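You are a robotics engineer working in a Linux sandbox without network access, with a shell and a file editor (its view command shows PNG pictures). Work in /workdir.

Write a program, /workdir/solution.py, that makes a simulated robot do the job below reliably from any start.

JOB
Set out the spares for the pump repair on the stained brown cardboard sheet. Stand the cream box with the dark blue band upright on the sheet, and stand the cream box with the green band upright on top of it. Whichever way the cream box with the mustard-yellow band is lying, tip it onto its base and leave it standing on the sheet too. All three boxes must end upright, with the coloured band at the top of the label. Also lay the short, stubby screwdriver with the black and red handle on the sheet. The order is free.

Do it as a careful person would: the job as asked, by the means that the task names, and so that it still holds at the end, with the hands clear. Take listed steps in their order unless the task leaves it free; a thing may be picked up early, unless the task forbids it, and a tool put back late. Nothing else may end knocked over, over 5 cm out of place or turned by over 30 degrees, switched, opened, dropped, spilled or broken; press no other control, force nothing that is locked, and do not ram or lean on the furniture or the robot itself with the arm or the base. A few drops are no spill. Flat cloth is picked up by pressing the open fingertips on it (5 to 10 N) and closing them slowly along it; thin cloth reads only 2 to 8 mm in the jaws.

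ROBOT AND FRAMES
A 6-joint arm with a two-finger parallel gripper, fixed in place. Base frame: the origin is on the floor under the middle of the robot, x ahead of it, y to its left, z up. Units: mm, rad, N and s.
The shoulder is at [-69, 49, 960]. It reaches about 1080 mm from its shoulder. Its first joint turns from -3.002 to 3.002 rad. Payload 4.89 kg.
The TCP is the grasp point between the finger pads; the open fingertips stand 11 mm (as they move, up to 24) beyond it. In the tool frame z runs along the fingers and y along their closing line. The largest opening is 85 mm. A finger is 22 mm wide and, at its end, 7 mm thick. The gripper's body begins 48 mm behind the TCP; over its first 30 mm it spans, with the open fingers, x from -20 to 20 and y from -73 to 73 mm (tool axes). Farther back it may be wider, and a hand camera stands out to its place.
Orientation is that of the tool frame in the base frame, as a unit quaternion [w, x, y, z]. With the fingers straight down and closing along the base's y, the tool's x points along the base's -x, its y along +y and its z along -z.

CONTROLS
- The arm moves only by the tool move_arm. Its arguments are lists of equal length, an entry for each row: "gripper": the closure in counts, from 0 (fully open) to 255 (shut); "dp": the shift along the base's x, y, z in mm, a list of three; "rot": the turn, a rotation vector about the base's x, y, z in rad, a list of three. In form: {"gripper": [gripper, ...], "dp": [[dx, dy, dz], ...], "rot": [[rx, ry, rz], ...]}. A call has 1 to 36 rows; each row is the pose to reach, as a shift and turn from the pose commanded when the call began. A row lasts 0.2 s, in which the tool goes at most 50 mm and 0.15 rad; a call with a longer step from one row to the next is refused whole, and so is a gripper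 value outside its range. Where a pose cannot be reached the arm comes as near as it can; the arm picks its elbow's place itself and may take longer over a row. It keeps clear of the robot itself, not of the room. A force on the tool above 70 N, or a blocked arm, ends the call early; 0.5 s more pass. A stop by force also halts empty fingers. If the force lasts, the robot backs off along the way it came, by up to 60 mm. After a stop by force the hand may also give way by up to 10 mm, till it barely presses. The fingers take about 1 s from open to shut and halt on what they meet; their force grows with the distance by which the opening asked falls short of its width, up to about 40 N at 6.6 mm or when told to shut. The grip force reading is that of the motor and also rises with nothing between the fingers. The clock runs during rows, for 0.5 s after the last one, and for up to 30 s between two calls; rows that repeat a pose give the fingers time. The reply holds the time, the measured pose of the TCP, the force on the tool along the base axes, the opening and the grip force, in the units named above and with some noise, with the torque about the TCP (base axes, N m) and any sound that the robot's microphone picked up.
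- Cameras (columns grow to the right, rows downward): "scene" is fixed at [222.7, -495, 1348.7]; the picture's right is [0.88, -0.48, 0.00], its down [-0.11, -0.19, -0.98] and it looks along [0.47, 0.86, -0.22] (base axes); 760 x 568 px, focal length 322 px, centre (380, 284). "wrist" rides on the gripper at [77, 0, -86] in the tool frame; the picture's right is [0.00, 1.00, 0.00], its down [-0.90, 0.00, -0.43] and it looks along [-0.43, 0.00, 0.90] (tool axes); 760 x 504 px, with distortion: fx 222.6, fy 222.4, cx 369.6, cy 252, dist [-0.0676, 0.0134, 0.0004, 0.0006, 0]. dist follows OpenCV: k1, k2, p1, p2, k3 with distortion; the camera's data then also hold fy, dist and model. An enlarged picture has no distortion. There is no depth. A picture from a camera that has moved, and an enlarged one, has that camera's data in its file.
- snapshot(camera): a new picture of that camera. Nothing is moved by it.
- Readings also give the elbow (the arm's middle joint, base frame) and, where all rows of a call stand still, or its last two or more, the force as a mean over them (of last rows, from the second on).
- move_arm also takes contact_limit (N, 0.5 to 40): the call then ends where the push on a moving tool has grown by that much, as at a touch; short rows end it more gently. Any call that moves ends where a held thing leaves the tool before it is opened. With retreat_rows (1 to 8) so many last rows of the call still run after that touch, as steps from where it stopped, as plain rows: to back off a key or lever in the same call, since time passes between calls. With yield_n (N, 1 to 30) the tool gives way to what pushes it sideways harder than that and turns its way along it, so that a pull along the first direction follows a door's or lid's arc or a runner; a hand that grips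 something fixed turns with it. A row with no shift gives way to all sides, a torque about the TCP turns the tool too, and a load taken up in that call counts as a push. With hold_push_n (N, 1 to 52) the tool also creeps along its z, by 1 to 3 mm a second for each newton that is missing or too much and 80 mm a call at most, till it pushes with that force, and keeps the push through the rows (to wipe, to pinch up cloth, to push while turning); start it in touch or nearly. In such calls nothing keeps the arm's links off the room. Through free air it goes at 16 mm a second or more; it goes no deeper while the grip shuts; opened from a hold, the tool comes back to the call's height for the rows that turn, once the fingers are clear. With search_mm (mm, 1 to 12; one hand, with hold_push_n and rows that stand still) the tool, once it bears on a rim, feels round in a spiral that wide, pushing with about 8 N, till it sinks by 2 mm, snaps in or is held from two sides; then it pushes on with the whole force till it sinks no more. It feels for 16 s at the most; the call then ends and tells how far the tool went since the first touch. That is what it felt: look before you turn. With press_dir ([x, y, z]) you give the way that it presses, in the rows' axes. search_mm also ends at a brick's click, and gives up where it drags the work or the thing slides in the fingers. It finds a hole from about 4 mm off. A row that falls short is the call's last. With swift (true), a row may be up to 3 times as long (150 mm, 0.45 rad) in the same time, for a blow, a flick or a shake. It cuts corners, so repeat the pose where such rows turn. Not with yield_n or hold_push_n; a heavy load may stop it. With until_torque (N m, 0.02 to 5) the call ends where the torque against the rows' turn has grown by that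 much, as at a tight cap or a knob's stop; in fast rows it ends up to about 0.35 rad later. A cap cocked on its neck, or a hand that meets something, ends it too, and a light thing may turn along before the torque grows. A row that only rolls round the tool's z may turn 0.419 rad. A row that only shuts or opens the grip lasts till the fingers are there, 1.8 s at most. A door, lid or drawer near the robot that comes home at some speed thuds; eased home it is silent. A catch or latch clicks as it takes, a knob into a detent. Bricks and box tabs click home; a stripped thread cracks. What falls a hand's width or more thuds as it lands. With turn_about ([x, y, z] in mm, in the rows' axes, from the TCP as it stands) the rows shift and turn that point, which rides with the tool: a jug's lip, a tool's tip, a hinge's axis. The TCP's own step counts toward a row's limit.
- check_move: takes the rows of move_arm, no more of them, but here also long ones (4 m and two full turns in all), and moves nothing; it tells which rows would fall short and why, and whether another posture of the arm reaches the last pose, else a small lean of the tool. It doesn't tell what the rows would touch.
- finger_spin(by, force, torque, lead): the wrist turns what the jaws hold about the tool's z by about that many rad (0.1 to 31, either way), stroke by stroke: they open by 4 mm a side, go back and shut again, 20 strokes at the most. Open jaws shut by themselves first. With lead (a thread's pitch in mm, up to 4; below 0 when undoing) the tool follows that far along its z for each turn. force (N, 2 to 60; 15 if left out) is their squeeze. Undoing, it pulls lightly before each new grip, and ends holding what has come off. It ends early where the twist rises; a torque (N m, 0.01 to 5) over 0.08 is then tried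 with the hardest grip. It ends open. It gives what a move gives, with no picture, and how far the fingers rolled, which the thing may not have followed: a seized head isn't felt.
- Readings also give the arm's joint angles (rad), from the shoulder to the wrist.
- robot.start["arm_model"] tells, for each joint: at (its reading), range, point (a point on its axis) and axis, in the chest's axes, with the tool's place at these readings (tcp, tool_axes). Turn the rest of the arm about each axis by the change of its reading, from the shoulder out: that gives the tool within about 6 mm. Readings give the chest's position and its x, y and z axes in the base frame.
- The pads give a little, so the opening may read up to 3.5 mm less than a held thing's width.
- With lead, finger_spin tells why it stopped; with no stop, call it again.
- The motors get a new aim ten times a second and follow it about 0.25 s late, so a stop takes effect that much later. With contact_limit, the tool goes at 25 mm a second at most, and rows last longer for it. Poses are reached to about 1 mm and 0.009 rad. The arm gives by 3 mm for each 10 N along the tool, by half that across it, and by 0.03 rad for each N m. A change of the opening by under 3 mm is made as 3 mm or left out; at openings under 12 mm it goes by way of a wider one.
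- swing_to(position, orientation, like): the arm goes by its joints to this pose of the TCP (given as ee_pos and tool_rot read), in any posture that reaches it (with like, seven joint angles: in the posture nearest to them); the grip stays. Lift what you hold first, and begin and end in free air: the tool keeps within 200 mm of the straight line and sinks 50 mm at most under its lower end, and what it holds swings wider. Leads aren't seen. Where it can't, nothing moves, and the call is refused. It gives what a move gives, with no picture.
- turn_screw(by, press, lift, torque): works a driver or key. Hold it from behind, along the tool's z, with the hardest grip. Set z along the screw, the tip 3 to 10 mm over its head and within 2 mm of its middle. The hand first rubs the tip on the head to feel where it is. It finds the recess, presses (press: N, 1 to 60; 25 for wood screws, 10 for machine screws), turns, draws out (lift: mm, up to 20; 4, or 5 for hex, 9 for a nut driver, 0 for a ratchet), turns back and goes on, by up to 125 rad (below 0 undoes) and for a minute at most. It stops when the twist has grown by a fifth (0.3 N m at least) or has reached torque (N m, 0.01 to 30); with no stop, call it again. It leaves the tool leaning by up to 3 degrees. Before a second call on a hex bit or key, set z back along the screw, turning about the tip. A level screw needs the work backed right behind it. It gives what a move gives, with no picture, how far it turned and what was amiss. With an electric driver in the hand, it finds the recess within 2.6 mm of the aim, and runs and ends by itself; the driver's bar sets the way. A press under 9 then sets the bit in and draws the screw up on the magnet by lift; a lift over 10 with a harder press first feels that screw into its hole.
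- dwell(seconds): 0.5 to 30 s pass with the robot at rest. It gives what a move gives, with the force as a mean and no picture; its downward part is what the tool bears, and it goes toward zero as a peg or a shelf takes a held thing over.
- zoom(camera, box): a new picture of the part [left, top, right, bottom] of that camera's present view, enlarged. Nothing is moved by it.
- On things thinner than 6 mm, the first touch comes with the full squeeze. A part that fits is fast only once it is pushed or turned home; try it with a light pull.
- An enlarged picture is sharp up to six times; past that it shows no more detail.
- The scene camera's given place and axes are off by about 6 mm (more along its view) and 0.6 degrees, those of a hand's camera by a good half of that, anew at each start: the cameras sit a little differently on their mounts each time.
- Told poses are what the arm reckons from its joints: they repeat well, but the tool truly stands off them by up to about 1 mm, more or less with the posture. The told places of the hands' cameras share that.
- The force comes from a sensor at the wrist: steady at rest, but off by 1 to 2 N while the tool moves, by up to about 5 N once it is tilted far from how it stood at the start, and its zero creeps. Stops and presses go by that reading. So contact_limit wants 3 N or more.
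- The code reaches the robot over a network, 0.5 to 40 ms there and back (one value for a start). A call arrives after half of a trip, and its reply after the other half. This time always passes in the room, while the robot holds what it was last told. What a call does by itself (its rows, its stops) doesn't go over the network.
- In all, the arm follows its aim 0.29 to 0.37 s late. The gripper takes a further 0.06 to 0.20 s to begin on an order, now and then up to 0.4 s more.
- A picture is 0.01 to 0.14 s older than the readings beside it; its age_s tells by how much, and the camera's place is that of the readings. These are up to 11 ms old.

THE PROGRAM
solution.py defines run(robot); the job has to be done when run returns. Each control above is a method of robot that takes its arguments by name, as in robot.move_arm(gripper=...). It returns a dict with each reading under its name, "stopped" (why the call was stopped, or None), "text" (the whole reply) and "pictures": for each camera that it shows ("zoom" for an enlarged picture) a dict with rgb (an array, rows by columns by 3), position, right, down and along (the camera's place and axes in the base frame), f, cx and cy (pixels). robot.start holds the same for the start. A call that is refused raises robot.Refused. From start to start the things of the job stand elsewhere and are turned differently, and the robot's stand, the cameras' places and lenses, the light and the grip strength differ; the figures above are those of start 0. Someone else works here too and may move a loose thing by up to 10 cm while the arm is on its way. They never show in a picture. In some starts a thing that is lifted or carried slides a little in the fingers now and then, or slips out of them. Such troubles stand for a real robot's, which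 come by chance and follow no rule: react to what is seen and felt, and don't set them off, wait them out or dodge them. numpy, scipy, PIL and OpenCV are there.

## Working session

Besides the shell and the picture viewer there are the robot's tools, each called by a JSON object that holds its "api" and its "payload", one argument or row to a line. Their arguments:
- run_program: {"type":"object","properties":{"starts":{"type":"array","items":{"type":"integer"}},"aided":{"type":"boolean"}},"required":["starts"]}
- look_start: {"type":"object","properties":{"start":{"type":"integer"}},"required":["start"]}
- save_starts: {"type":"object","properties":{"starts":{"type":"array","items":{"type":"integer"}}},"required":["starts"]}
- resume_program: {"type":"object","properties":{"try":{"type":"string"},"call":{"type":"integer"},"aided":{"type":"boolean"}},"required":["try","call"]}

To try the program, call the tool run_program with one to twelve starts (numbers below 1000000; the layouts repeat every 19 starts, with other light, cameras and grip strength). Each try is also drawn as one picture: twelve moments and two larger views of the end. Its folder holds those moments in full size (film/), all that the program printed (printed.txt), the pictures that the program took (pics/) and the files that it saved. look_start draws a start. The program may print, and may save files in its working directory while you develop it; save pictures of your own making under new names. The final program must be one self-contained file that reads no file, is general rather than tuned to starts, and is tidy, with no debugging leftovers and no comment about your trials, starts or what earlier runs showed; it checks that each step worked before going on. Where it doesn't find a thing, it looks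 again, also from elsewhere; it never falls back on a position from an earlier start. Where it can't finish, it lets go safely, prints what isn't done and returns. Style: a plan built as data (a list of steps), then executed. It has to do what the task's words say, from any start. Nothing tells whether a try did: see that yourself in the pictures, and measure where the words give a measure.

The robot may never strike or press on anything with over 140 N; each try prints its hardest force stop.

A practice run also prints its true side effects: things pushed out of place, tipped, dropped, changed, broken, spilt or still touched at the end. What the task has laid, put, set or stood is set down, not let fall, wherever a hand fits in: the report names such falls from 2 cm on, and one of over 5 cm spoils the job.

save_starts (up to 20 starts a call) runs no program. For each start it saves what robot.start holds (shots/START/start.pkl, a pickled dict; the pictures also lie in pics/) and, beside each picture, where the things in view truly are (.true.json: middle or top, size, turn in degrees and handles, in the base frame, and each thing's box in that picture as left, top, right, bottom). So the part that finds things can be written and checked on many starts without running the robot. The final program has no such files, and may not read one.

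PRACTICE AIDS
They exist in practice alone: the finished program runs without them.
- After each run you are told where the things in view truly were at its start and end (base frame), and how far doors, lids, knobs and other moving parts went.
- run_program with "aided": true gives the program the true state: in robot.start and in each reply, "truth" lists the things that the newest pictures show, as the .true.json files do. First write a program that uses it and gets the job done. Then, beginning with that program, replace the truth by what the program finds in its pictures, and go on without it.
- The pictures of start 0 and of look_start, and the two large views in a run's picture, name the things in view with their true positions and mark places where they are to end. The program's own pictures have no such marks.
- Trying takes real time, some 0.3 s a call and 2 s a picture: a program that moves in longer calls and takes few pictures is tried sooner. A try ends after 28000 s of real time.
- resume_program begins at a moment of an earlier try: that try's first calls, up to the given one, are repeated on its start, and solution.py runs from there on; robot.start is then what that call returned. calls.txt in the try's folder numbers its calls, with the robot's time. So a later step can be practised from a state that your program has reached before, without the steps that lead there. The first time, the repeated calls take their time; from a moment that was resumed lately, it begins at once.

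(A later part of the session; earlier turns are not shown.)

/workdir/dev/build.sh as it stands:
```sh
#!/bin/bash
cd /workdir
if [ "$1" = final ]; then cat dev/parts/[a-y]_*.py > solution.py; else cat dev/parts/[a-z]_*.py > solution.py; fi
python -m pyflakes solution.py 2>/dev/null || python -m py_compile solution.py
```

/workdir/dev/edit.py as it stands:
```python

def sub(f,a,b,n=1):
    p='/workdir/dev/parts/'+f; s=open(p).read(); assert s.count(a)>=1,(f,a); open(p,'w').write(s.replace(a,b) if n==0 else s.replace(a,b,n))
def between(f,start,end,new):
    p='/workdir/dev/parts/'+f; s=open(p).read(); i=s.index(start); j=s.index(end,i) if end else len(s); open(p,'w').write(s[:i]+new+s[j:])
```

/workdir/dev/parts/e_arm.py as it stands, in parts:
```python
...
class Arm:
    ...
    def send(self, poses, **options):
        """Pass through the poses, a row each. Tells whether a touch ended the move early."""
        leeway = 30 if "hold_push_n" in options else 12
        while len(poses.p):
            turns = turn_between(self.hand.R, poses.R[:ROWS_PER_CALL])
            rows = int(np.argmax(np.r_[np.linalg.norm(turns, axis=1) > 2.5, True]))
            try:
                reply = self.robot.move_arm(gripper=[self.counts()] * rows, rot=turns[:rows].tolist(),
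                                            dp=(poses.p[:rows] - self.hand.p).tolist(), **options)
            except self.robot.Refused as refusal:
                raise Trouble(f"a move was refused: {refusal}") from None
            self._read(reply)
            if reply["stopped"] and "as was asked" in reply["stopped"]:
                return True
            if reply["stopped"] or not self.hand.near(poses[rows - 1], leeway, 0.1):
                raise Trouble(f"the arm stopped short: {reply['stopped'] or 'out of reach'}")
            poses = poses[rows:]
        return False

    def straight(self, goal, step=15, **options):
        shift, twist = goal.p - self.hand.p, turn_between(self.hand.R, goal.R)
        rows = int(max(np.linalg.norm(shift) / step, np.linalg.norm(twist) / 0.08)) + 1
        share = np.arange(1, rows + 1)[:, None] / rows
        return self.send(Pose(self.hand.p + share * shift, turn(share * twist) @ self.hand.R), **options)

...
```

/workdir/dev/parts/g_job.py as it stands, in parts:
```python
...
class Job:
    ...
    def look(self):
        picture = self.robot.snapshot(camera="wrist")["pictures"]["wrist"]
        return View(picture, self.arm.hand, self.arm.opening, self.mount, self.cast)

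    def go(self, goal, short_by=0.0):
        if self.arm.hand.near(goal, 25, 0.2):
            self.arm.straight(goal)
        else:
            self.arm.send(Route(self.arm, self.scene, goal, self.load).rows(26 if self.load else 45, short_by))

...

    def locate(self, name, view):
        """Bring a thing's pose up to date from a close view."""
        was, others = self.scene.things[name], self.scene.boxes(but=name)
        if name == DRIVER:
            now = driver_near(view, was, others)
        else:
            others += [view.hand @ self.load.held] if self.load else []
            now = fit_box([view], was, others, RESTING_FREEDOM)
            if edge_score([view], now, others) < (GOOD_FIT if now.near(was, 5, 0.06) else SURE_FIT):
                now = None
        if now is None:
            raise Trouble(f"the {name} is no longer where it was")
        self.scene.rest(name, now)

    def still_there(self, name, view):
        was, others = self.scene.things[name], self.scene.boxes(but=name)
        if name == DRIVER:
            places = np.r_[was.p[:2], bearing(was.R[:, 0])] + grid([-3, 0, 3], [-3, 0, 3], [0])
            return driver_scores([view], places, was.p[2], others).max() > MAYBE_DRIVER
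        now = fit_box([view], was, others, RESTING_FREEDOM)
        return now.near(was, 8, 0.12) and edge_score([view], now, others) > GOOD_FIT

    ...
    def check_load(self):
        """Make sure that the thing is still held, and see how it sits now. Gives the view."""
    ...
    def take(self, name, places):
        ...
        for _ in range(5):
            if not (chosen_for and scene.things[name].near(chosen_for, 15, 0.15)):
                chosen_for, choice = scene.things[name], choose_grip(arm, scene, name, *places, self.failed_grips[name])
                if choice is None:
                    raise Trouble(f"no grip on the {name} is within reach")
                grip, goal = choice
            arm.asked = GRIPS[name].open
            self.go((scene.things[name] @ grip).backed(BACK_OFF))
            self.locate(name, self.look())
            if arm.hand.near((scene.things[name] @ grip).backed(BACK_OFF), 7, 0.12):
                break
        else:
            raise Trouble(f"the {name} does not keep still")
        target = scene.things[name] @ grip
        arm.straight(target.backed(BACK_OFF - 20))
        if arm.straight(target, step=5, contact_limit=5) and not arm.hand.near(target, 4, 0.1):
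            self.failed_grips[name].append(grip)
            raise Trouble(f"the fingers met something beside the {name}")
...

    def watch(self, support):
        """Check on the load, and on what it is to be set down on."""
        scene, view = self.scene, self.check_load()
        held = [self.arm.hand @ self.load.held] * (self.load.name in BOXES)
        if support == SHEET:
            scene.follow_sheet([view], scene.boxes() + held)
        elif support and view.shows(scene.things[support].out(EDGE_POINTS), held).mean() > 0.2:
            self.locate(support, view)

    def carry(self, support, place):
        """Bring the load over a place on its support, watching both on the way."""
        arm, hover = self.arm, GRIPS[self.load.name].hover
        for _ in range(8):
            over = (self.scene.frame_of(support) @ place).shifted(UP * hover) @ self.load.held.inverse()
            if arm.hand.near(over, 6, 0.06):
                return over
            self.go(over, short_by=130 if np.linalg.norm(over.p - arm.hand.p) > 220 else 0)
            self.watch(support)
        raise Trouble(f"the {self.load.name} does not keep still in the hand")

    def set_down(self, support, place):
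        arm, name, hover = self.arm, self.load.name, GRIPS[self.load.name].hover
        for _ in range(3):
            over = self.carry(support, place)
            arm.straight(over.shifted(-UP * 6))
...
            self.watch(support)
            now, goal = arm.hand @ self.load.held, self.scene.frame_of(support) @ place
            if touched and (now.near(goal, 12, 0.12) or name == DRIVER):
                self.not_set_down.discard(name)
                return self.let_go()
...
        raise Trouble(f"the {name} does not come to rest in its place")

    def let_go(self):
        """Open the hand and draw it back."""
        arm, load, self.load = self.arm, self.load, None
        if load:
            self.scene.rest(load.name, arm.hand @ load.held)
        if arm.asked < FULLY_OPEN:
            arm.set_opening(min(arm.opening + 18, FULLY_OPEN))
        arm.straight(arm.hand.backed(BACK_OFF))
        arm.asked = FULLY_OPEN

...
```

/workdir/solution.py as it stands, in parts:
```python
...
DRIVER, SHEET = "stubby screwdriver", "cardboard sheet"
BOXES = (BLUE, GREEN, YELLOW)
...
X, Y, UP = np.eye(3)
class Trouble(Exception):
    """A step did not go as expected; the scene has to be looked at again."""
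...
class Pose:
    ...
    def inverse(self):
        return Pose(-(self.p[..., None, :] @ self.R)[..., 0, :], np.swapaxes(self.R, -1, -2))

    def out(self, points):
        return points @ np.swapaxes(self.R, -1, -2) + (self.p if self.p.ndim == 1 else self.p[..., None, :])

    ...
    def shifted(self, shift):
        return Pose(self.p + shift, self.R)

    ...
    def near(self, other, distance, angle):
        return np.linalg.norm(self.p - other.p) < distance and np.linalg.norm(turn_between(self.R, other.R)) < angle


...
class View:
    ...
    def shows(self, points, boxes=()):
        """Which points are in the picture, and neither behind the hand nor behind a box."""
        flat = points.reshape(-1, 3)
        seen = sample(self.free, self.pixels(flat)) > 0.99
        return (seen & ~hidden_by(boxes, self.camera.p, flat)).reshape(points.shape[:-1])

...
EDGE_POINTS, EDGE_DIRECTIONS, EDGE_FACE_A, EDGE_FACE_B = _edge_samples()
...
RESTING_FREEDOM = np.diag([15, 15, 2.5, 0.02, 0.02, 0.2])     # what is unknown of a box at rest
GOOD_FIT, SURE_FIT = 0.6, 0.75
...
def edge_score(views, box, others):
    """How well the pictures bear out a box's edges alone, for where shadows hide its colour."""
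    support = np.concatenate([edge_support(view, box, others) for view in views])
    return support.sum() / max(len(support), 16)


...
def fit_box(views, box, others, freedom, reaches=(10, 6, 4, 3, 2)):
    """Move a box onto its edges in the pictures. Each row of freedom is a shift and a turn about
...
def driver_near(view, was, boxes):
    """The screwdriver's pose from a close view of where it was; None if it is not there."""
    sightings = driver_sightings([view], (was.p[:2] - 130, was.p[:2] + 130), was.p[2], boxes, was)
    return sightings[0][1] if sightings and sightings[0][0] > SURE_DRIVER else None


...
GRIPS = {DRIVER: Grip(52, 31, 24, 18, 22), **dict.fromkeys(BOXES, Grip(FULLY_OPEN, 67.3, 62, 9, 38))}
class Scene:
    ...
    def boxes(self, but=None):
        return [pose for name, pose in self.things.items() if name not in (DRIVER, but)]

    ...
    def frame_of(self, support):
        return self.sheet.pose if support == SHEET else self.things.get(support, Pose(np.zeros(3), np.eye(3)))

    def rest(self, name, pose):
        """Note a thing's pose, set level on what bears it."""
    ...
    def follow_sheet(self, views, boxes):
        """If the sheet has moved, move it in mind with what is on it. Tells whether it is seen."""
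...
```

{"api": "resume_program", "payload": {
  "try": "027_start5",
  "call": 29,
  "aided": true
}}

```text
start 5: the program ran to its end; ended at 268 s after 104 calls; force stops 0; side effects: none; picture: runs/032_start5/film.png
truly, at the start (base frame, mm): gasket set box middle [414.0, 717.0, 925.0], turned -45.0 degrees; oily cardboard sheet middle [681.0, 318.0, 764.0], turned -45.0 degrees; fuel filter box middle [403.0, 728.0, 815.0], turned -45.0 degrees; pump diaphragm box middle [485.0, 646.0, 805.0], turned -47.0 degrees; stubby screwdriver middle [797.0, 514.0, 776.0], turned -3.0 degrees
truly, at the end (base frame, mm): gasket set box middle [709.0, 320.0, 819.0], turned -51.0 degrees; oily cardboard sheet middle [732.0, 383.0, 762.0], turned -41.0 degrees; fuel filter box middle [709.0, 319.0, 929.0], turned -51.0 degrees; pump diaphragm box middle [628.0, 423.0, 819.0], turned -50.0 degrees
truly, parts that move: oily pump rocker arm turns from 0 (shut) to 13 (open) degrees: -0 at the start, -0 to -0 on the way, -0 at the end; oily pump priming lever turns from 0 (shut) to 16 (open) degrees: -0 at the start, -0 to -0 on the way, -0 at the end
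All the spares are set out.
```

```bash
cd /workdir; dev/build.sh; python dev/chk.py 032; cat dev/chk.py
```

```text
032_start5 drv [-6, 48, 18, 0] yel [-104, 40, 57, 0] grn [-23, -64, 167, 0]
import sys,re,glob,numpy as np
for d in sorted(sum([glob.glob(f'/workdir/runs/{a}_*') for a in sys.argv[1:]],[])):
    T={}; ev=[]; name=None; pend=None; lastp=None
    for l in open(d+'/dev.txt'):
        m=re.search(r'> take \[(\w+)',l)
        if m: name={'blue':'gasket','green':'fuel f','yellow':'pump d','stubby':'stubby'}[m.group(1)]
        m=re.search(r' p=(\[.*?\])',l)
        if m: lastp=eval(m.group(1))
        if ' look V' in l and '[' in l:
            for t in eval('['+l.split(' [',1)[1]): T[t[0]]=t[1:]
        if 'left the tool' in l or 'passed its' in l: pend=(name,[round(x) for x in lastp],T[name][0])
        if pend and 'track_sheet' in l:
            t=T[pend[0]]; ev.append(f'slip {pend[0]} hand {pend[1]} -> {[round(x) for x in t[0]]} tilt {t[2]:.0f}'); pend=None
    s=np.array(T['oily c'][0]); r=lambda n:(np.array(T[n][0])-s).round().astype(int).tolist()+[round(T[n][2])]
    print(d.split('/')[-1],'drv',r('stubby'),'yel',r('pump d'),'grn',r('fuel f'),*ev,sep=' ')
```

{"api": "run_program", "payload": {
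  "starts": [26,38,39,40,41,42,43,44,45,46,47,48],
  "aided": true
}}

```text
start 26: the program ran to its end; ended at 307 s after 151 calls; force stops 0; side effects: none; picture: runs/033_start26/film.png
truly, at the start (base frame, mm): gasket set box middle [379.0, 611.0, 925.0], turned -45.0 degrees; oily cardboard sheet middle [645.0, 212.0, 764.0], turned -45.0 degrees; fuel filter box middle [368.0, 622.0, 815.0], turned -45.0 degrees; pump diaphragm box middle [450.0, 540.0, 805.0], turned -47.0 degrees; stubby screwdriver middle [827.0, 445.0, 776.0], turned -173.0 degrees
truly, at the end (base frame, mm): gasket set box middle [639.0, 149.0, 821.0], turned -90.0 degrees; oily cardboard sheet middle [646.0, 211.0, 764.0], turned -45.0 degrees; fuel filter box middle [639.0, 150.0, 931.0], turned -91.0 degrees; pump diaphragm box middle [611.0, 289.0, 820.0], turned -60.0 degrees; stubby screwdriver middle [546.0, 223.0, 782.0], turned 120.0 degrees
truly, parts that move: oily pump rocker arm turns from 0 (shut) to 13 (open) degrees: -0 at the start, -0 to -0 on the way, -0 at the end; oily pump priming lever turns from 0 (shut) to 16 (open) degrees: -0 at the start, -0 to -0 on the way, -0 at the end
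Looking again: the yellow-band box is no longer where it was.
Looking again: the green-band box is not in the hand.
Looking again: the arm stopped short: stopped in row 15: the held thing left the tool; the commanded pose is now the measured one.
All the spares are set out.

start 38: the program ran to its end; ended at 226 s after 112 calls; force stops 0; side effects: none; picture: runs/033_start38/film.png
truly, at the start (base frame, mm): gasket set box middle [414.0, 717.0, 925.0], turned -45.0 degrees; oily cardboard sheet middle [681.0, 318.0, 764.0], turned -45.0 degrees; fuel filter box middle [403.0, 728.0, 815.0], turned -45.0 degrees; pump diaphragm box middle [485.0, 646.0, 805.0], turned -47.0 degrees; stubby screwdriver middle [766.0, 681.0, 776.0], turned 100.0 degrees
truly, at the end (base frame, mm): gasket set box middle [660.0, 250.0, 821.0], turned -60.0 degrees; oily cardboard sheet middle [681.0, 318.0, 764.0], turned -45.0 degrees; fuel filter box middle [660.0, 249.0, 931.0], turned -60.0 degrees; pump diaphragm box middle [589.0, 365.0, 820.0], turned -60.0 degrees
truly, parts that move: oily pump rocker arm turns from 0 (shut) to 13 (open) degrees: -0 at the start, -0 to -0 on the way, -0 at the end; oily pump priming lever turns from 0 (shut) to 16 (open) degrees: -0 at the start, -0 to -0 on the way, -0 at the end
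All the spares are set out.

start 39: the program ran to its end; ended at 216 s after 106 calls; force stops 0; side effects: none; picture: runs/033_start39/film.png
truly, at the start (base frame, mm): gasket set box middle [273.0, 576.0, 925.0], turned -45.0 degrees; oily cardboard sheet middle [539.0, 176.0, 764.0], turned -45.0 degrees; fuel filter box middle [261.0, 587.0, 815.0], turned -45.0 degrees; pump diaphragm box middle [344.0, 505.0, 805.0], turned -47.0 degrees; stubby screwdriver middle [734.0, 442.0, 776.0], turned 26.0 degrees
truly, at the end (base frame, mm): gasket set box middle [530.0, 119.0, 821.0], turned -90.0 degrees; oily cardboard sheet middle [539.0, 176.0, 764.0], turned -45.0 degrees; fuel filter box middle [530.0, 120.0, 931.0], turned -91.0 degrees; pump diaphragm box middle [497.0, 266.0, 820.0], turned -62.0 degrees; stubby screwdriver middle [438.0, 193.0, 782.0], turned 121.0 degrees
truly, parts that move: oily pump rocker arm turns from 0 (shut) to 13 (open) degrees: -0 at the start, -0 to -0 on the way, -0 at the end; oily pump priming lever turns from 0 (shut) to 16 (open) degrees: -0 at the start, -0 to -0 on the way, -0 at the end
All the spares are set out.

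start 40: the program ran to its end; ended at 421 s after 212 calls; force stops 0; side effects: none; picture: runs/033_start40/film.png
truly, at the start (base frame, mm): gasket set box middle [414.0, 576.0, 925.0], turned -45.0 degrees; oily cardboard sheet middle [681.0, 176.0, 764.0], turned -45.0 degrees; fuel filter box middle [403.0, 587.0, 815.0], turned -45.0 degrees; pump diaphragm box middle [485.0, 505.0, 805.0], turned -47.0 degrees; stubby screwdriver middle [609.0, 445.0, 776.0], turned 68.0 degrees
truly, at the end (base frame, mm): gasket set box middle [672.0, 120.0, 821.0], turned -100.0 degrees; oily cardboard sheet middle [681.0, 177.0, 764.0], turned -45.0 degrees; fuel filter box middle [672.0, 120.0, 931.0], turned -100.0 degrees; pump diaphragm box middle [629.0, 262.0, 820.0], turned -60.0 degrees; stubby screwdriver middle [587.0, 184.0, 782.0], turned 120.0 degrees
Looking again: the stubby screwdriver is not in the hand.
Looking again: the green-band box has slid in the fingers.
Looking again: the blue-band box is no longer where it was.
Looking again: the blue-band box is no longer where it was.
All the spares are set out.

start 41: the program ran to its end; ended at 212 s after 104 calls; force stops 0; side effects: none; picture: runs/033_start41/film.png
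truly, at the start (base frame, mm): gasket set box middle [414.0, 646.0, 925.0], turned -45.0 degrees; oily cardboard sheet middle [681.0, 247.0, 764.0], turned -45.0 degrees; fuel filter box middle [403.0, 658.0, 815.0], turned -45.0 degrees; pump diaphragm box middle [485.0, 576.0, 805.0], turned -47.0 degrees; stubby screwdriver middle [664.0, 678.0, 776.0], turned 40.0 degrees
truly, at the end (base frame, mm): gasket set box middle [661.0, 180.0, 821.0], turned -60.0 degrees; oily cardboard sheet middle [681.0, 247.0, 764.0], turned -45.0 degrees; fuel filter box middle [662.0, 180.0, 931.0], turned -60.0 degrees; pump diaphragm box middle [590.0, 292.0, 820.0], turned -60.0 degrees
truly, parts that move: oily pump rocker arm turns from 0 (shut) to 13 (open) degrees: -0 at the start, -0 to -0 on the way, -0 at the end; oily pump priming lever turns from 0 (shut) to 16 (open) degrees: -0 at the start, -0 to -0 on the way, -0 at the end
All the spares are set out.

start 42: the program ran to its end; ended at 336 s after 169 calls; force stops 0; side effects: none; picture: runs/033_start42/film.png
truly, at the start (base frame, mm): gasket set box middle [414.0, 576.0, 925.0], turned -45.0 degrees; oily cardboard sheet middle [681.0, 176.0, 764.0], turned -45.0 degrees; fuel filter box middle [403.0, 587.0, 815.0], turned -45.0 degrees; pump diaphragm box middle [485.0, 505.0, 805.0], turned -47.0 degrees; stubby screwdriver middle [671.0, 630.0, 776.0], turned -89.0 degrees
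truly, at the end (base frame, mm): gasket set box middle [659.0, 110.0, 821.0], turned -60.0 degrees; oily cardboard sheet middle [681.0, 176.0, 764.0], turned -45.0 degrees; fuel filter box middle [659.0, 110.0, 931.0], turned -61.0 degrees; pump diaphragm box middle [588.0, 222.0, 820.0], turned -60.0 degrees
truly, parts that move: oily pump rocker arm turns from 0 (shut) to 13 (open) degrees: -0 at the start, -0 to -0 on the way, -0 at the end; oily pump priming lever turns from 0 (shut) to 16 (open) degrees: -0 at the start, -0 to -0 on the way, -0 at the end
Looking again: the stubby screwdriver is not between the fingers.
Looking again: the green-band box has slid in the fingers.
Looking again: the arm stopped short: stopped in row 10: the held thing left the tool; the commanded pose is now the measured one.
All the spares are set out.

start 43: the program ran to its end; ended at 255 s after 129 calls; force stops 0; side effects: none; picture: runs/033_start43/film.png
truly, at the start (base frame, mm): gasket set box middle [414.0, 717.0, 925.0], turned -45.0 degrees; oily cardboard sheet middle [681.0, 318.0, 764.0], turned -45.0 degrees; fuel filter box middle [403.0, 728.0, 815.0], turned -45.0 degrees; pump diaphragm box middle [485.0, 646.0, 805.0], turned -47.0 degrees; stubby screwdriver middle [797.0, 514.0, 776.0], turned -3.0 degrees
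truly, at the end (base frame, mm): gasket set box middle [662.0, 250.0, 821.0], turned -60.0 degrees; oily cardboard sheet middle [681.0, 318.0, 764.0], turned -45.0 degrees; fuel filter box middle [662.0, 251.0, 931.0], turned -60.0 degrees; pump diaphragm box middle [589.0, 363.0, 820.0], turned -60.0 degrees
truly, parts that move: oily pump rocker arm turns from 0 (shut) to 13 (open) degrees: -0 at the start, -0 to -0 on the way, -0 at the end; oily pump priming lever turns from 0 (shut) to 16 (open) degrees: -0 at the start, -0 to -0 on the way, -0 at the end
Looking again: the arm stopped short: stopped in row 12: the held thing left the tool; the commanded pose is now the measured one.
All the spares are set out.

start 44: the program ran to its end; ended at 235 s after 116 calls; force stops 0; side effects: none; picture: runs/033_start44/film.png
truly, at the start (base frame, mm): gasket set box middle [308.0, 540.0, 925.0], turned -45.0 degrees; oily cardboard sheet middle [575.0, 141.0, 764.0], turned -45.0 degrees; fuel filter box middle [297.0, 552.0, 815.0], turned -45.0 degrees; pump diaphragm box middle [379.0, 469.0, 805.0], turned -47.0 degrees; stubby screwdriver middle [597.0, 490.0, 776.0], turned -111.0 degrees
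truly, at the end (base frame, mm): gasket set box middle [550.0, 81.0, 821.0], turned -60.0 degrees; oily cardboard sheet middle [575.0, 141.0, 764.0], turned -45.0 degrees; fuel filter box middle [550.0, 80.0, 931.0], turned -60.0 degrees; pump diaphragm box middle [487.0, 193.0, 820.0], turned -61.0 degrees; stubby screwdriver middle [575.0, 183.0, 782.0], turned 122.0 degrees
truly, parts that move: oily pump rocker arm turns from 0 (shut) to 13 (open) degrees: -0 at the start, -0 to -0 on the way, -0 at the end; oily pump priming lever turns from 0 (shut) to 16 (open) degrees: -0 at the start, -0 to -0 on the way, -0 at the end
All the spares are set out.

start 45: the program ran to its end; ended at 266 s after 127 calls; force stops 0; side effects: none; picture: runs/033_start45/film.png
truly, at the start (base frame, mm): gasket set box middle [379.0, 611.0, 925.0], turned -45.0 degrees; oily cardboard sheet middle [645.0, 212.0, 764.0], turned -45.0 degrees; fuel filter box middle [367.0, 622.0, 815.0], turned -45.0 degrees; pump diaphragm box middle [450.0, 540.0, 805.0], turned -47.0 degrees; stubby screwdriver middle [826.0, 445.0, 776.0], turned -173.0 degrees
truly, at the end (base frame, mm): gasket set box middle [620.0, 150.0, 821.0], turned -60.0 degrees; oily cardboard sheet middle [646.0, 212.0, 764.0], turned -45.0 degrees; fuel filter box middle [620.0, 150.0, 931.0], turned -61.0 degrees; pump diaphragm box middle [560.0, 263.0, 820.0], turned -60.0 degrees
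truly, parts that move: oily pump rocker arm turns from 0 (shut) to 13 (open) degrees: -0 at the start, -0 to -0 on the way, -0 at the end; oily pump priming lever turns from 0 (shut) to 16 (open) degrees: -0 at the start, -0 to -0 on the way, -0 at the end
Looking again: the blue-band box has slid in the fingers.
All the spares are set out.

start 46: the program ran to its end; ended at 378 s after 189 calls; force stops 0; side effects: none; picture: runs/033_start46/film.png
truly, at the start (base frame, mm): gasket set box middle [450.0, 611.0, 925.0], turned -45.0 degrees; oily cardboard sheet middle [716.0, 212.0, 764.0], turned -45.0 degrees; fuel filter box middle [438.0, 622.0, 815.0], turned -45.0 degrees; pump diaphragm box middle [521.0, 540.0, 805.0], turned -47.0 degrees; stubby screwdriver middle [875.0, 471.0, 776.0], turned 144.0 degrees
truly, at the end (base frame, mm): gasket set box middle [690.0, 151.0, 821.0], turned -60.0 degrees; oily cardboard sheet middle [716.0, 212.0, 764.0], turned -45.0 degrees; fuel filter box middle [689.0, 150.0, 931.0], turned -61.0 degrees; pump diaphragm box middle [629.0, 272.0, 820.0], turned -60.0 degrees
truly, parts that move: oily pump rocker arm turns from 0 (shut) to 13 (open) degrees: -0 at the start, -0 to -0 on the way, -0 at the end; oily pump priming lever turns from 0 (shut) to 16 (open) degrees: -0 at the start, -0 to -0 on the way, -0 at the end
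Looking again: the arm stopped short: stopped in row 3: the held thing left the tool; the commanded pose is now the measured one.
Looking again: the arm stopped short: stopped in row 3: the held thing left the tool; the commanded pose is now the measured one.
Looking again: the green-band box has slid in the fingers.
Looking again: the green-band box is no longer where it was.
All the spares are set out.

start 47: the program ran to its end; ended at 253 s after 129 calls; force stops 0; side effects: none; picture: runs/033_start47/film.png
truly, at the start (base frame, mm): gasket set box middle [343.0, 717.0, 925.0], turned -45.0 degrees; oily cardboard sheet middle [610.0, 318.0, 764.0], turned -45.0 degrees; fuel filter box middle [332.0, 728.0, 815.0], turned -45.0 degrees; pump diaphragm box middle [415.0, 646.0, 805.0], turned -47.0 degrees; stubby screwdriver middle [563.0, 702.0, 776.0], turned 15.0 degrees
truly, at the end (base frame, mm): gasket set box middle [589.0, 251.0, 821.0], turned -60.0 degrees; oily cardboard sheet middle [610.0, 318.0, 764.0], turned -45.0 degrees; fuel filter box middle [590.0, 251.0, 931.0], turned -60.0 degrees; pump diaphragm box middle [518.0, 363.0, 820.0], turned -60.0 degrees
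truly, parts that move: oily pump rocker arm turns from 0 (shut) to 13 (open) degrees: -0 at the start, -0 to -0 on the way, -0 at the end; oily pump priming lever turns from 0 (shut) to 16 (open) degrees: -0 at the start, -0 to -0 on the way, -0 at the end
Looking again: the arm stopped short: stopped in row 12: the held thing left the tool; the commanded pose is now the measured one.
All the spares are set out.

start 48: the program ran to its end; ended at 238 s after 114 calls; force stops 0; side effects: none; picture: runs/033_start48/film.png
truly, at the start (base frame, mm): gasket set box middle [414.0, 717.0, 925.0], turned -45.0 degrees; oily cardboard sheet middle [681.0, 318.0, 764.0], turned -45.0 degrees; fuel filter box middle [403.0, 728.0, 815.0], turned -45.0 degrees; pump diaphragm box middle [485.0, 646.0, 805.0], turned -47.0 degrees; stubby screwdriver middle [656.0, 593.0, 776.0], turned -64.0 degrees
truly, at the end (base frame, mm): gasket set box middle [659.0, 250.0, 821.0], turned -60.0 degrees; oily cardboard sheet middle [681.0, 318.0, 764.0], turned -45.0 degrees; fuel filter box middle [659.0, 250.0, 931.0], turned -61.0 degrees; pump diaphragm box middle [588.0, 362.0, 820.0], turned -60.0 degrees; stubby screwdriver middle [692.0, 355.0, 782.0], turned 117.0 degrees
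truly, parts that move: oily pump rocker arm turns from 0 (shut) to 13 (open) degrees: -0 at the start, -0 to -0 on the way, -0 at the end; oily pump priming lever turns from 0 (shut) to 16 (open) degrees: -0 at the start, -0 to -0 on the way, -0 at the end
All the spares are set out.
```

```bash
cd /workdir; python dev/chk.py 033; for s in 40; do grep -v "route to" runs/033_start$s/dev.txt | sed -n '/advance \[green/,$p' | grep -E "advance|locate|look V|held|name_boxes|set_down" | sed -E "s/\('oily c[^)]*\), //; s/, \('stubby[^)]*\)//; s/, \('pump d[^)]*\)//; s/-band box//g" | cut -c1-210 | head -90; done
```

```text
033_start26 drv [-100, 12, 18, 1] yel [-35, 78, 56, 1] grn [-7, -61, 167, 1] slip fuel f hand [510, 372, 986] -> [472, 437, 815] tilt 0
033_start38 drv [-5, 45, 18, 1] yel [-92, 47, 56, 1] grn [-21, -69, 167, 1]
033_start39 drv [-101, 17, 18, 1] yel [-42, 90, 56, 1] grn [-9, -56, 167, 1]
033_start40 drv [-94, 7, 18, 1] yel [-52, 85, 56, 1] grn [-9, -57, 167, 1]
033_start41 drv [-5, 55, 18, 1] yel [-91, 45, 56, 1] grn [-19, -67, 167, 1]
033_start42 drv [8, 48, 15, 100] yel [-93, 46, 56, 1] grn [-22, -66, 167, 1] slip fuel f hand [544, 450, 907] -> [495, 499, 815] tilt 0
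033_start43 drv [-5, 54, 18, 1] yel [-92, 45, 56, 1] grn [-19, -67, 167, 1] slip gasket hand [454, 489, 932] -> [431, 542, 815] tilt 0
033_start44 drv [0, 42, 18, 1] yel [-88, 52, 56, 1] grn [-25, -61, 167, 1]
033_start45 drv [1, 42, 18, 1] yel [-86, 51, 56, 1] grn [-26, -62, 167, 1]
033_start46 drv [-1, 61, 18, 1] yel [-87, 60, 56, 1] grn [-27, -62, 167, 1] slip stubby hand [890, 455, 817] -> [879, 474, 776] tilt 22 slip stubby hand [745, 233, 822] -> [725, 249, 782] tilt 1
033_start47 drv [0, 56, 18, 22] yel [-92, 45, 56, 1] grn [-20, -67, 167, 1] slip stubby hand [588, 504, 823] -> [595, 584, 776] tilt 22
033_start48 drv [11, 37, 18, 1] yel [-93, 44, 56, 1] grn [-22, -68, 167, 1]
  60.2 > advance [green, blue]
  61.0    #102 look V38 [('gasket', [672.0, 120.0, 821.0], -100.0, 1), ('fuel f', [403.0, 587.0, 815.0], -45.0, 0)]
  61.0  = locate green [0.5, -0.7, -0.9] -0.004 score 0.96
  61.1    #105 look V39 [('gasket', [672.0, 120.0, 821.0], -100.0, 1), ('fuel f', [403.0, 587.0, 815.0], -45.0, 0)]
  61.2    #110 look V40 [('gasket', [672.0, 120.0, 821.0], -100.0, 1), ('fuel f', [401.0, 587.0, 831.0], -45.0, 0)]
  61.2  = held [-1.2, 0.2, 59.8] was [0.0, 0.0, 35.0] turned [0.001, 0.005, -0.0] score 0.95 box at [400.4, 587.0, 828.3]
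  62.1    #115 look V41 [('gasket', [672.0, 120.0, 821.0], -100.0, 1), ('fuel f', [402.0, 587.0, 815.0], -45.0, 0)]
  62.8    #117 look V42 [('gasket', [672.0, 120.0, 821.0], -100.0, 1), ('fuel f', [402.0, 587.0, 815.0], -45.0, 0)]
  63.6    #119 look V43 [('gasket', [672.0, 120.0, 821.0], -100.0, 1), ('fuel f', [402.0, 587.0, 815.0], -45.0, 0)]
  64.6  = name_boxes [{yellow: ([627.5, 262.2, 819.5] x[0.5, -0.87, 0.01] z[-0.01, 0.01, 1.0]), green: ([399.8, 587.2, 814.4] x[0.71, -0.7, -0.01] z[-0.0, -0.01, 1.0]), blue: ([669.7, 120.4, 821.8] x[-0.17, -0.
  65.7 > advance [green, blue]
  66.5    #121 look V44 [('gasket', [672.0, 120.0, 821.0], -100.0, 1), ('fuel f', [402.0, 587.0, 815.0], -45.0, 0)]
  66.5  = locate green [0.5, -0.9, -1.0] -0.006 score 0.96
  66.6    #124 look V45 [('gasket', [672.0, 120.0, 821.0], -100.0, 1), ('fuel f', [402.0, 587.0, 815.0], -45.0, 0)]
  66.6    #129 look V46 [('gasket', [672.0, 120.0, 821.0], -100.0, 1), ('fuel f', [401.0, 586.0, 853.0], -45.0, 0)]
  66.6  = held [-0.7, 0.5, 38.1] was [0.0, 0.0, 35.0] turned [0.001, 0.003, 0.003] score 0.96 box at [399.2, 585.9, 850.7]
  66.6 > set_down [blue, ([0.0, 0.0, 110.0] x[1.0, -0.0, -0.0] z[-0.0, 0.0, 1.0])]
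  68.3    #131 look V47 [('gasket', [672.0, 120.0, 821.0], -100.0, 1), ('fuel f', [607.0, 232.0, 964.0], -86.0, 0)]
  68.3  = held [-0.1, 1.0, 44.3] was [-0.7, 0.5, 38.1] turned [0.001, -0.0, -0.0] score 0.99 box at [605.4, 231.6, 961.1]
  68.3  = locate blue [-0.1, -0.4, 0.3] -0.002 score 0.99
  70.0    #133 look V48 [('gasket', [672.0, 120.0, 821.0], -100.0, 1), ('fuel f', [671.0, 119.0, 971.0], -100.0, 0)]
  70.0  = held [0.2, 1.2, 45.1] was [-0.1, 1.0, 44.3] turned [0.001, -0.002, -0.001] score 1.00 box at [668.9, 119.4, 967.7]
  70.0  = locate blue [-0.2, 0.0, -0.0] -0.005 score 0.92
  70.1    #136 look V49 [('gasket', [672.0, 120.0, 821.0], -100.0, 1), ('fuel f', [672.0, 120.0, 931.0], -100.0, 1)]
  70.2  = held [0.3, 1.0, 44.0] was [0.2, 1.2, 45.1] turned [0.001, 0.002, -0.001] score 0.78 box at [670.4, 120.0, 928.9]
  70.2  = locate blue [0.2, -0.2, 0.0] -0.000 score 0.57
  70.2 > set_down [None, ([399.8, 587.2, 815.2] x[0.71, -0.7, -0.0] z[-0.0, -0.0, 1.0])]
  71.8    #139 look V50 [('gasket', [672.0, 120.0, 821.0], -100.0, 1), ('fuel f', [435.0, 470.0, 890.0], -56.0, 0)]
  71.8  = held [-0.5, 0.7, 44.8] was [0.3, 1.0, 44.0] turned [-0.001, 0.005, -0.001] score 1.00 box at [433.7, 469.4, 887.3]
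  73.3    #141 look V51 [('gasket', [672.0, 120.0, 821.0], -100.0, 1), ('fuel f', [401.0, 588.0, 857.0], -45.0, 1)]
  73.3  = held [-0.8, 0.7, 44.5] was [-0.5, 0.7, 44.8] turned [0.0, 0.002, -0.0] score 0.94 box at [399.8, 587.4, 854.1]
  73.4    #144 look V52 [('gasket', [672.0, 120.0, 821.0], -100.0, 1), ('fuel f', [401.0, 588.0, 815.0], -45.0, 0)]
  73.4  = held [-0.5, 0.8, 44.8] was [-0.8, 0.7, 44.5] turned [0.0, 0.003, 0.0] score 0.94 box at [399.7, 587.1, 811.9]
  74.2    #149 look V53 [('gasket', [672.0, 120.0, 821.0], -100.0, 1), ('fuel f', [401.0, 588.0, 815.0], -45.0, 0)]
  75.0    #151 look V54 [('gasket', [672.0, 120.0, 821.0], -100.0, 1), ('fuel f', [401.0, 588.0, 815.0], -45.0, 0)]
  75.7    #153 look V55 [('gasket', [672.0, 120.0, 821.0], -100.0, 1), ('fuel f', [401.0, 588.0, 815.0], -45.0, 0)]
  76.6  = name_boxes [{yellow: ([627.1, 262.0, 819.5] x[0.5, -0.87, 0.01] z[-0.01, 0.01, 1.0]), green: ([399.6, 587.6, 814.2] x[0.72, -0.7, -0.01] z[-0.0, -0.01, 1.0]), blue: ([669.5, 120.1, 821.7] x[-0.17, -0.
  77.7 > advance [green, blue]
  78.6    #155 look V56 [('gasket', [672.0, 120.0, 821.0], -100.0, 1), ('fuel f', [401.0, 588.0, 815.0], -45.0, 0)]
  78.6  = locate green [0.6, -0.9, -1.0] -0.005 score 0.96
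  78.7    #158 look V57 [('gasket', [672.0, 120.0, 821.0], -100.0, 1), ('fuel f', [401.0, 588.0, 815.0], -45.0, 0)]
  78.8    #163 look V58 [('gasket', [672.0, 120.0, 821.0], -100.0, 1), ('fuel f', [401.0, 587.0, 853.0], -45.0, 0)]
  78.8  = held [-0.5, 0.4, 37.7] was [0.0, 0.0, 35.0] turned [0.001, -0.002, 0.001] score 0.93 box at [399.4, 586.8, 850.5]
  78.8 > set_down [blue, ([0.0, 0.0, 110.0] x[1.0, -0.0, -0.0] z[-0.0, 0.0, 1.0])]
  80.7    #165 look V59 [('gasket', [672.0, 120.0, 821.0], -100.0, 1), ('fuel f', [607.0, 231.0, 969.0], -79.0, 0)]
  80.7  = held [0.2, 0.7, 40.0] was [-0.5, 0.4, 37.7] turned [-0.0, 0.004, -0.001] score 0.92 box at [606.0, 230.6, 964.4]
  80.7  = locate blue [0.3, -0.2, 0.5] -0.004 score 1.00
  82.3    #167 look V60 [('gasket', [672.0, 120.0, 821.0], -100.0, 1), ('fuel f', [671.0, 120.0, 973.0], -100.0, 1)]
  82.3  = held [0.4, 1.0, 38.2] was [0.2, 0.7, 40.0] turned [0.0, -0.007, -0.001] score 0.99 box at [669.6, 119.9, 970.2]
  82.4  = locate blue [-0.3, -0.2, -0.0] -0.006 score 0.96
  82.4    #170 look V61 [('gasket', [672.0, 120.0, 821.0], -100.0, 1), ('fuel f', [672.0, 120.0, 931.0], -101.0, 0)]
  82.5  = held [0.5, 0.9, 37.6] was [0.4, 1.0, 38.2] turned [0.001, 0.005, -0.001] score 0.84 box at [670.0, 119.9, 928.9]
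  82.5  = locate blue [0.3, 0.0, -0.0] -0.000 score 0.57
  82.6 > set_down [None, ([399.6, 587.6, 815.2] x[0.71, -0.7, -0.0] z[-0.0, -0.0, 1.0])]
  84.2    #173 look V62 [('gasket', [672.0, 120.0, 821.0], -100.0, 1), ('fuel f', [422.0, 463.0, 878.0], -57.0, 0)]
  84.2  = held [-0.3, 0.7, 38.1] was [0.5, 0.9, 37.6] turned [-0.001, 0.003, 0.0] score 0.94 box at [419.9, 462.5, 875.1]
  85.8    #175 look V63 [('gasket', [672.0, 120.0, 821.0], -100.0, 1), ('fuel f', [402.0, 588.0, 856.0], -44.0, 0)]
  85.8  = held [-0.2, 0.6, 37.9] was [-0.3, 0.7, 38.1] turned [-0.001, 0.004, 0.0] score 0.95 box at [399.9, 587.7, 853.1]
  85.9    #178 look V64 [('gasket', [672.0, 120.0, 821.0], -100.0, 1), ('fuel f', [401.0, 588.0, 815.0], -45.0, 0)]
  85.9  = held [-0.1, 0.8, 38.0] was [-0.2, 0.6, 37.9] turned [0.0, 0.004, 0.001] score 0.95 box at [399.0, 587.2, 812.3]
  86.7    #183 look V65 [('gasket', [672.0, 120.0, 821.0], -100.0, 1), ('fuel f', [401.0, 588.0, 815.0], -44.0, 0)]
  87.4    #185 look V66 [('gasket', [672.0, 120.0, 821.0], -100.0, 1), ('fuel f', [401.0, 588.0, 815.0], -44.0, 0)]
  88.2    #187 look V67 [('gasket', [672.0, 120.0, 821.0], -100.0, 1), ('fuel f', [401.0, 588.0, 815.0], -44.0, 0)]
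  89.0  = name_boxes [{yellow: ([627.1, 262.2, 819.6] x[0.5, -0.87, 0.01] z[-0.01, 0.01, 1.0]), green: ([398.7, 587.6, 814.4] x[0.72, -0.7, -0.01] z[-0.0, -0.01, 1.0]), blue: ([669.5, 120.3, 821.7] x[-0.17, -0.
  89.9 > advance [green, blue]
  90.6    #189 look V68 [('gasket', [672.0, 120.0, 821.0], -100.0, 1), ('fuel f', [401.0, 588.0, 815.0], -44.0, 0)]
  90.6  = locate green [0.7, -0.7, -0.9] -0.005 score 0.95
  90.7    #192 look V69 [('gasket', [672.0, 120.0, 821.0], -100.0, 1), ('fuel f', [401.0, 588.0, 815.0], -44.0, 0)]
  90.8    #197 look V70 [('gasket', [672.0, 120.0, 821.0], -100.0, 1), ('fuel f', [400.0, 587.0, 846.0], -45.0, 0)]
  90.8  = held [-0.5, 0.4, 45.0] was [0.0, 0.0, 35.0] turned [0.001, 0.011, 0.002] score 0.91 box at [398.3, 586.6, 843.4]
  90.8 > set_down [blue, ([0.0, 0.0, 110.0] x[1.0, -0.0, -0.0] z[-0.0, 0.0, 1.0])]
  92.5    #199 look V71 [('gasket', [672.0, 120.0, 821.0], -100.0, 1), ('fuel f', [573.0, 204.0, 970.0], -92.0, 0)]
  92.5  = held [0.6, 1.2, 45.4] was [-0.5, 0.4, 45.0] turned [0.001, -0.001, 0.0] score 1.00 box at [571.2, 203.9, 967.5]
  92.5  = locate blue [0.0, -0.6, 0.4] -0.003 score 0.99
  94.1    #201 look V72 [('gasket', [672.0, 120.0, 821.0], -100.0, 1), ('fuel f', [671.0, 120.0, 971.0], -100.0, 0)]
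  94.1  = held [0.2, 1.2, 45.8] was [0.6, 1.2, 45.4] turned [0.001, -0.003, -0.0] score 1.00 box at [669.6, 119.6, 967.9]
  94.1  = locate blue [0.0, 0.3, -0.0] -0.001 score 0.92
  94.2    #204 look V73 [('gasket', [672.0, 120.0, 821.0], -100.0, 1), ('fuel f', [672.0, 120.0, 931.0], -100.0, 0)]
  94.3  = held [0.8, 1.1, 45.1] was [0.2, 1.2, 45.8] turned [0.001, 0.005, -0.001] score 0.78 box at [670.1, 119.8, 928.8]
  94.3  = locate blue [0.1, -0.5, 0.0] 0.000 score 0.60
  95.1    #208 look V74 [('gasket', [672.0, 120.0, 821.0], -100.0, 1), ('fuel f', [672.0, 120.0, 931.0], -100.0, 1)]
  95.9    #210 look V75 [('gasket', [672.0, 120.0, 821.0], -100.0, 1), ('fuel f', [672.0, 120.0, 931.0], -100.0, 1)]
  96.6    #212 look V76 [('gasket', [672.0, 120.0, 821.0], -100.0, 1), ('fuel f', [672.0, 120.0, 931.0], -100.0, 1)]
  98.7  = name_boxes [{yellow: ([627.2, 262.1, 819.8] x[0.5, -0.86, 0.01] z[-0.01, 0.0, 1.0]), blue: ([669.9, 120.2, 819.9] x[-0.17, -0.98, 0.01] z[-0.01, 0.01, 1.0]), green: ([669.1, 120.6, 930.5] x[-0.17, -0.
```

```bash
cd /workdir; python - <<'EOF'
exec(open('/workdir/dev/edit.py').read())
between('g_job.py','    def locate(self, name, view):','    def still_there','''    def locate(self, name, view):
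        """Bring a thing's pose up to date from a close view. Tells whether it is seen there."""
        was, others = self.scene.things[name], self.scene.boxes(but=name)
        if name == DRIVER:
            now = driver_near(view, was, others)
        else:
            others += [view.hand @ self.load.held] if self.load else []
            now = fit_box([view], was, others, RESTING_FREEDOM)
            if edge_score([view], now, others) < (GOOD_FIT if now.near(was, 5, 0.06) else SURE_FIT):
                now = None
        if now:
            self.scene.rest(name, now)
        return now is not None

''')
sub('g_job.py','''            self.locate(name, self.look())
''','''            if not self.locate(name, self.look()):
                raise Trouble(f"the {name} is no longer where it was")
''')
between('g_job.py','    def watch(self, support):','    def let_go(self):','''    def watch(self, support):
        """Check on the load and on what it is to be set down on. False if that is a box which
        should show, and is not seen in its place."""
        scene, view = self.scene, self.check_load()
        held = [self.arm.hand @ self.load.held] * (self.load.name in BOXES)
        if support == SHEET:
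            scene.follow_sheet([view], scene.boxes() + held)
        in_view = support in BOXES and view.shows(scene.things[support].out(EDGE_POINTS), held).mean() > 0.2
        return not in_view or self.locate(support, view)

    def carry(self, support, place):
        """Bring the load over a place on its support, watching both on the way."""
        arm, load = self.arm, self.load

        def over():
            return (self.scene.frame_of(support) @ place).shifted(UP * GRIPS[load.name].hover) @ load.held.inverse()

        for _ in range(8):
            self.go(over(), short_by=130 if np.linalg.norm(over().p - arm.hand.p) > 220 else 0)
            if not self.watch(support):
                raise Trouble(f"the {support} is no longer where it was")
            if arm.hand.near(over(), 6, 0.06):
                return over()
        raise Trouble(f"the {load.name} does not keep still in the hand")

    def set_down(self, support, place):
        """Lower the load until it rests, and let go if it is in its place. A box under it is then
        largely hidden, so any doubt of that is settled by one more look from above."""
        arm, name, hover = self.arm, self.load.name, GRIPS[self.load.name].hover
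        for looked_again in (False, True, True):
            over = self.carry(support, place)
            arm.straight(over.shifted(-UP * 6))
            touched = arm.straight(over.shifted(-UP * (hover + 12)), step=3, contact_limit=4)
            if name == DRIVER and arm.hand.p[2] > over.p[2] - hover + 6:       # its tip came down first
                touched = arm.straight(over.shifted(-UP * hover), step=3, contact_limit=9) or touched
            supported = self.watch(support) or looked_again
            now, goal = arm.hand @ self.load.held, self.scene.frame_of(support) @ place
            if touched and supported and (now.near(goal, 12, 0.12) or name == DRIVER):
                self.not_set_down.discard(name)
                return self.let_go()
            arm.straight(arm.hand.shifted(UP * hover), step=10)
        raise Trouble(f"the {name} does not come to rest in its place")

''')
sub('e_arm.py','''raise Trouble(f"the arm stopped short: {reply['stopped'] or 'out of reach'}")''','''raise Trouble(reply["stopped"] or "the arm fell short of a pose")''')
EOF
dev/build.sh final; wc -l solution.py; awk 'length>120{print FILENAME": "FNR": "length}' solution.py; python - <<'EOF'
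import re,ast
s=open('/workdir/solution.py').read()
t=ast.parse(s); names=[]
for n in ast.walk(t):
    if isinstance(n,(ast.FunctionDef,ast.ClassDef)): names.append(n.name)
for n in t.body:
    if isinstance(n,ast.Assign): names+=[x.id for a in n.targets for x in ast.walk(a) if isinstance(x,ast.Name)]
    if isinstance(n,(ast.Import,ast.ImportFrom)): names+=[a.asname or a.name for a in n.names]
names+=re.findall(r'self\.(\w+)\s*=',s)
print([n for n in set(names) if len(re.findall(r'\b'+n+r'\b',s))<2])
EOF
grep -n "open(\|truth\|start [0-9]\|trial\|pickle" solution.py
```

```text
1545 solution.py
['__getitem__', 'run', '__matmul__']
```

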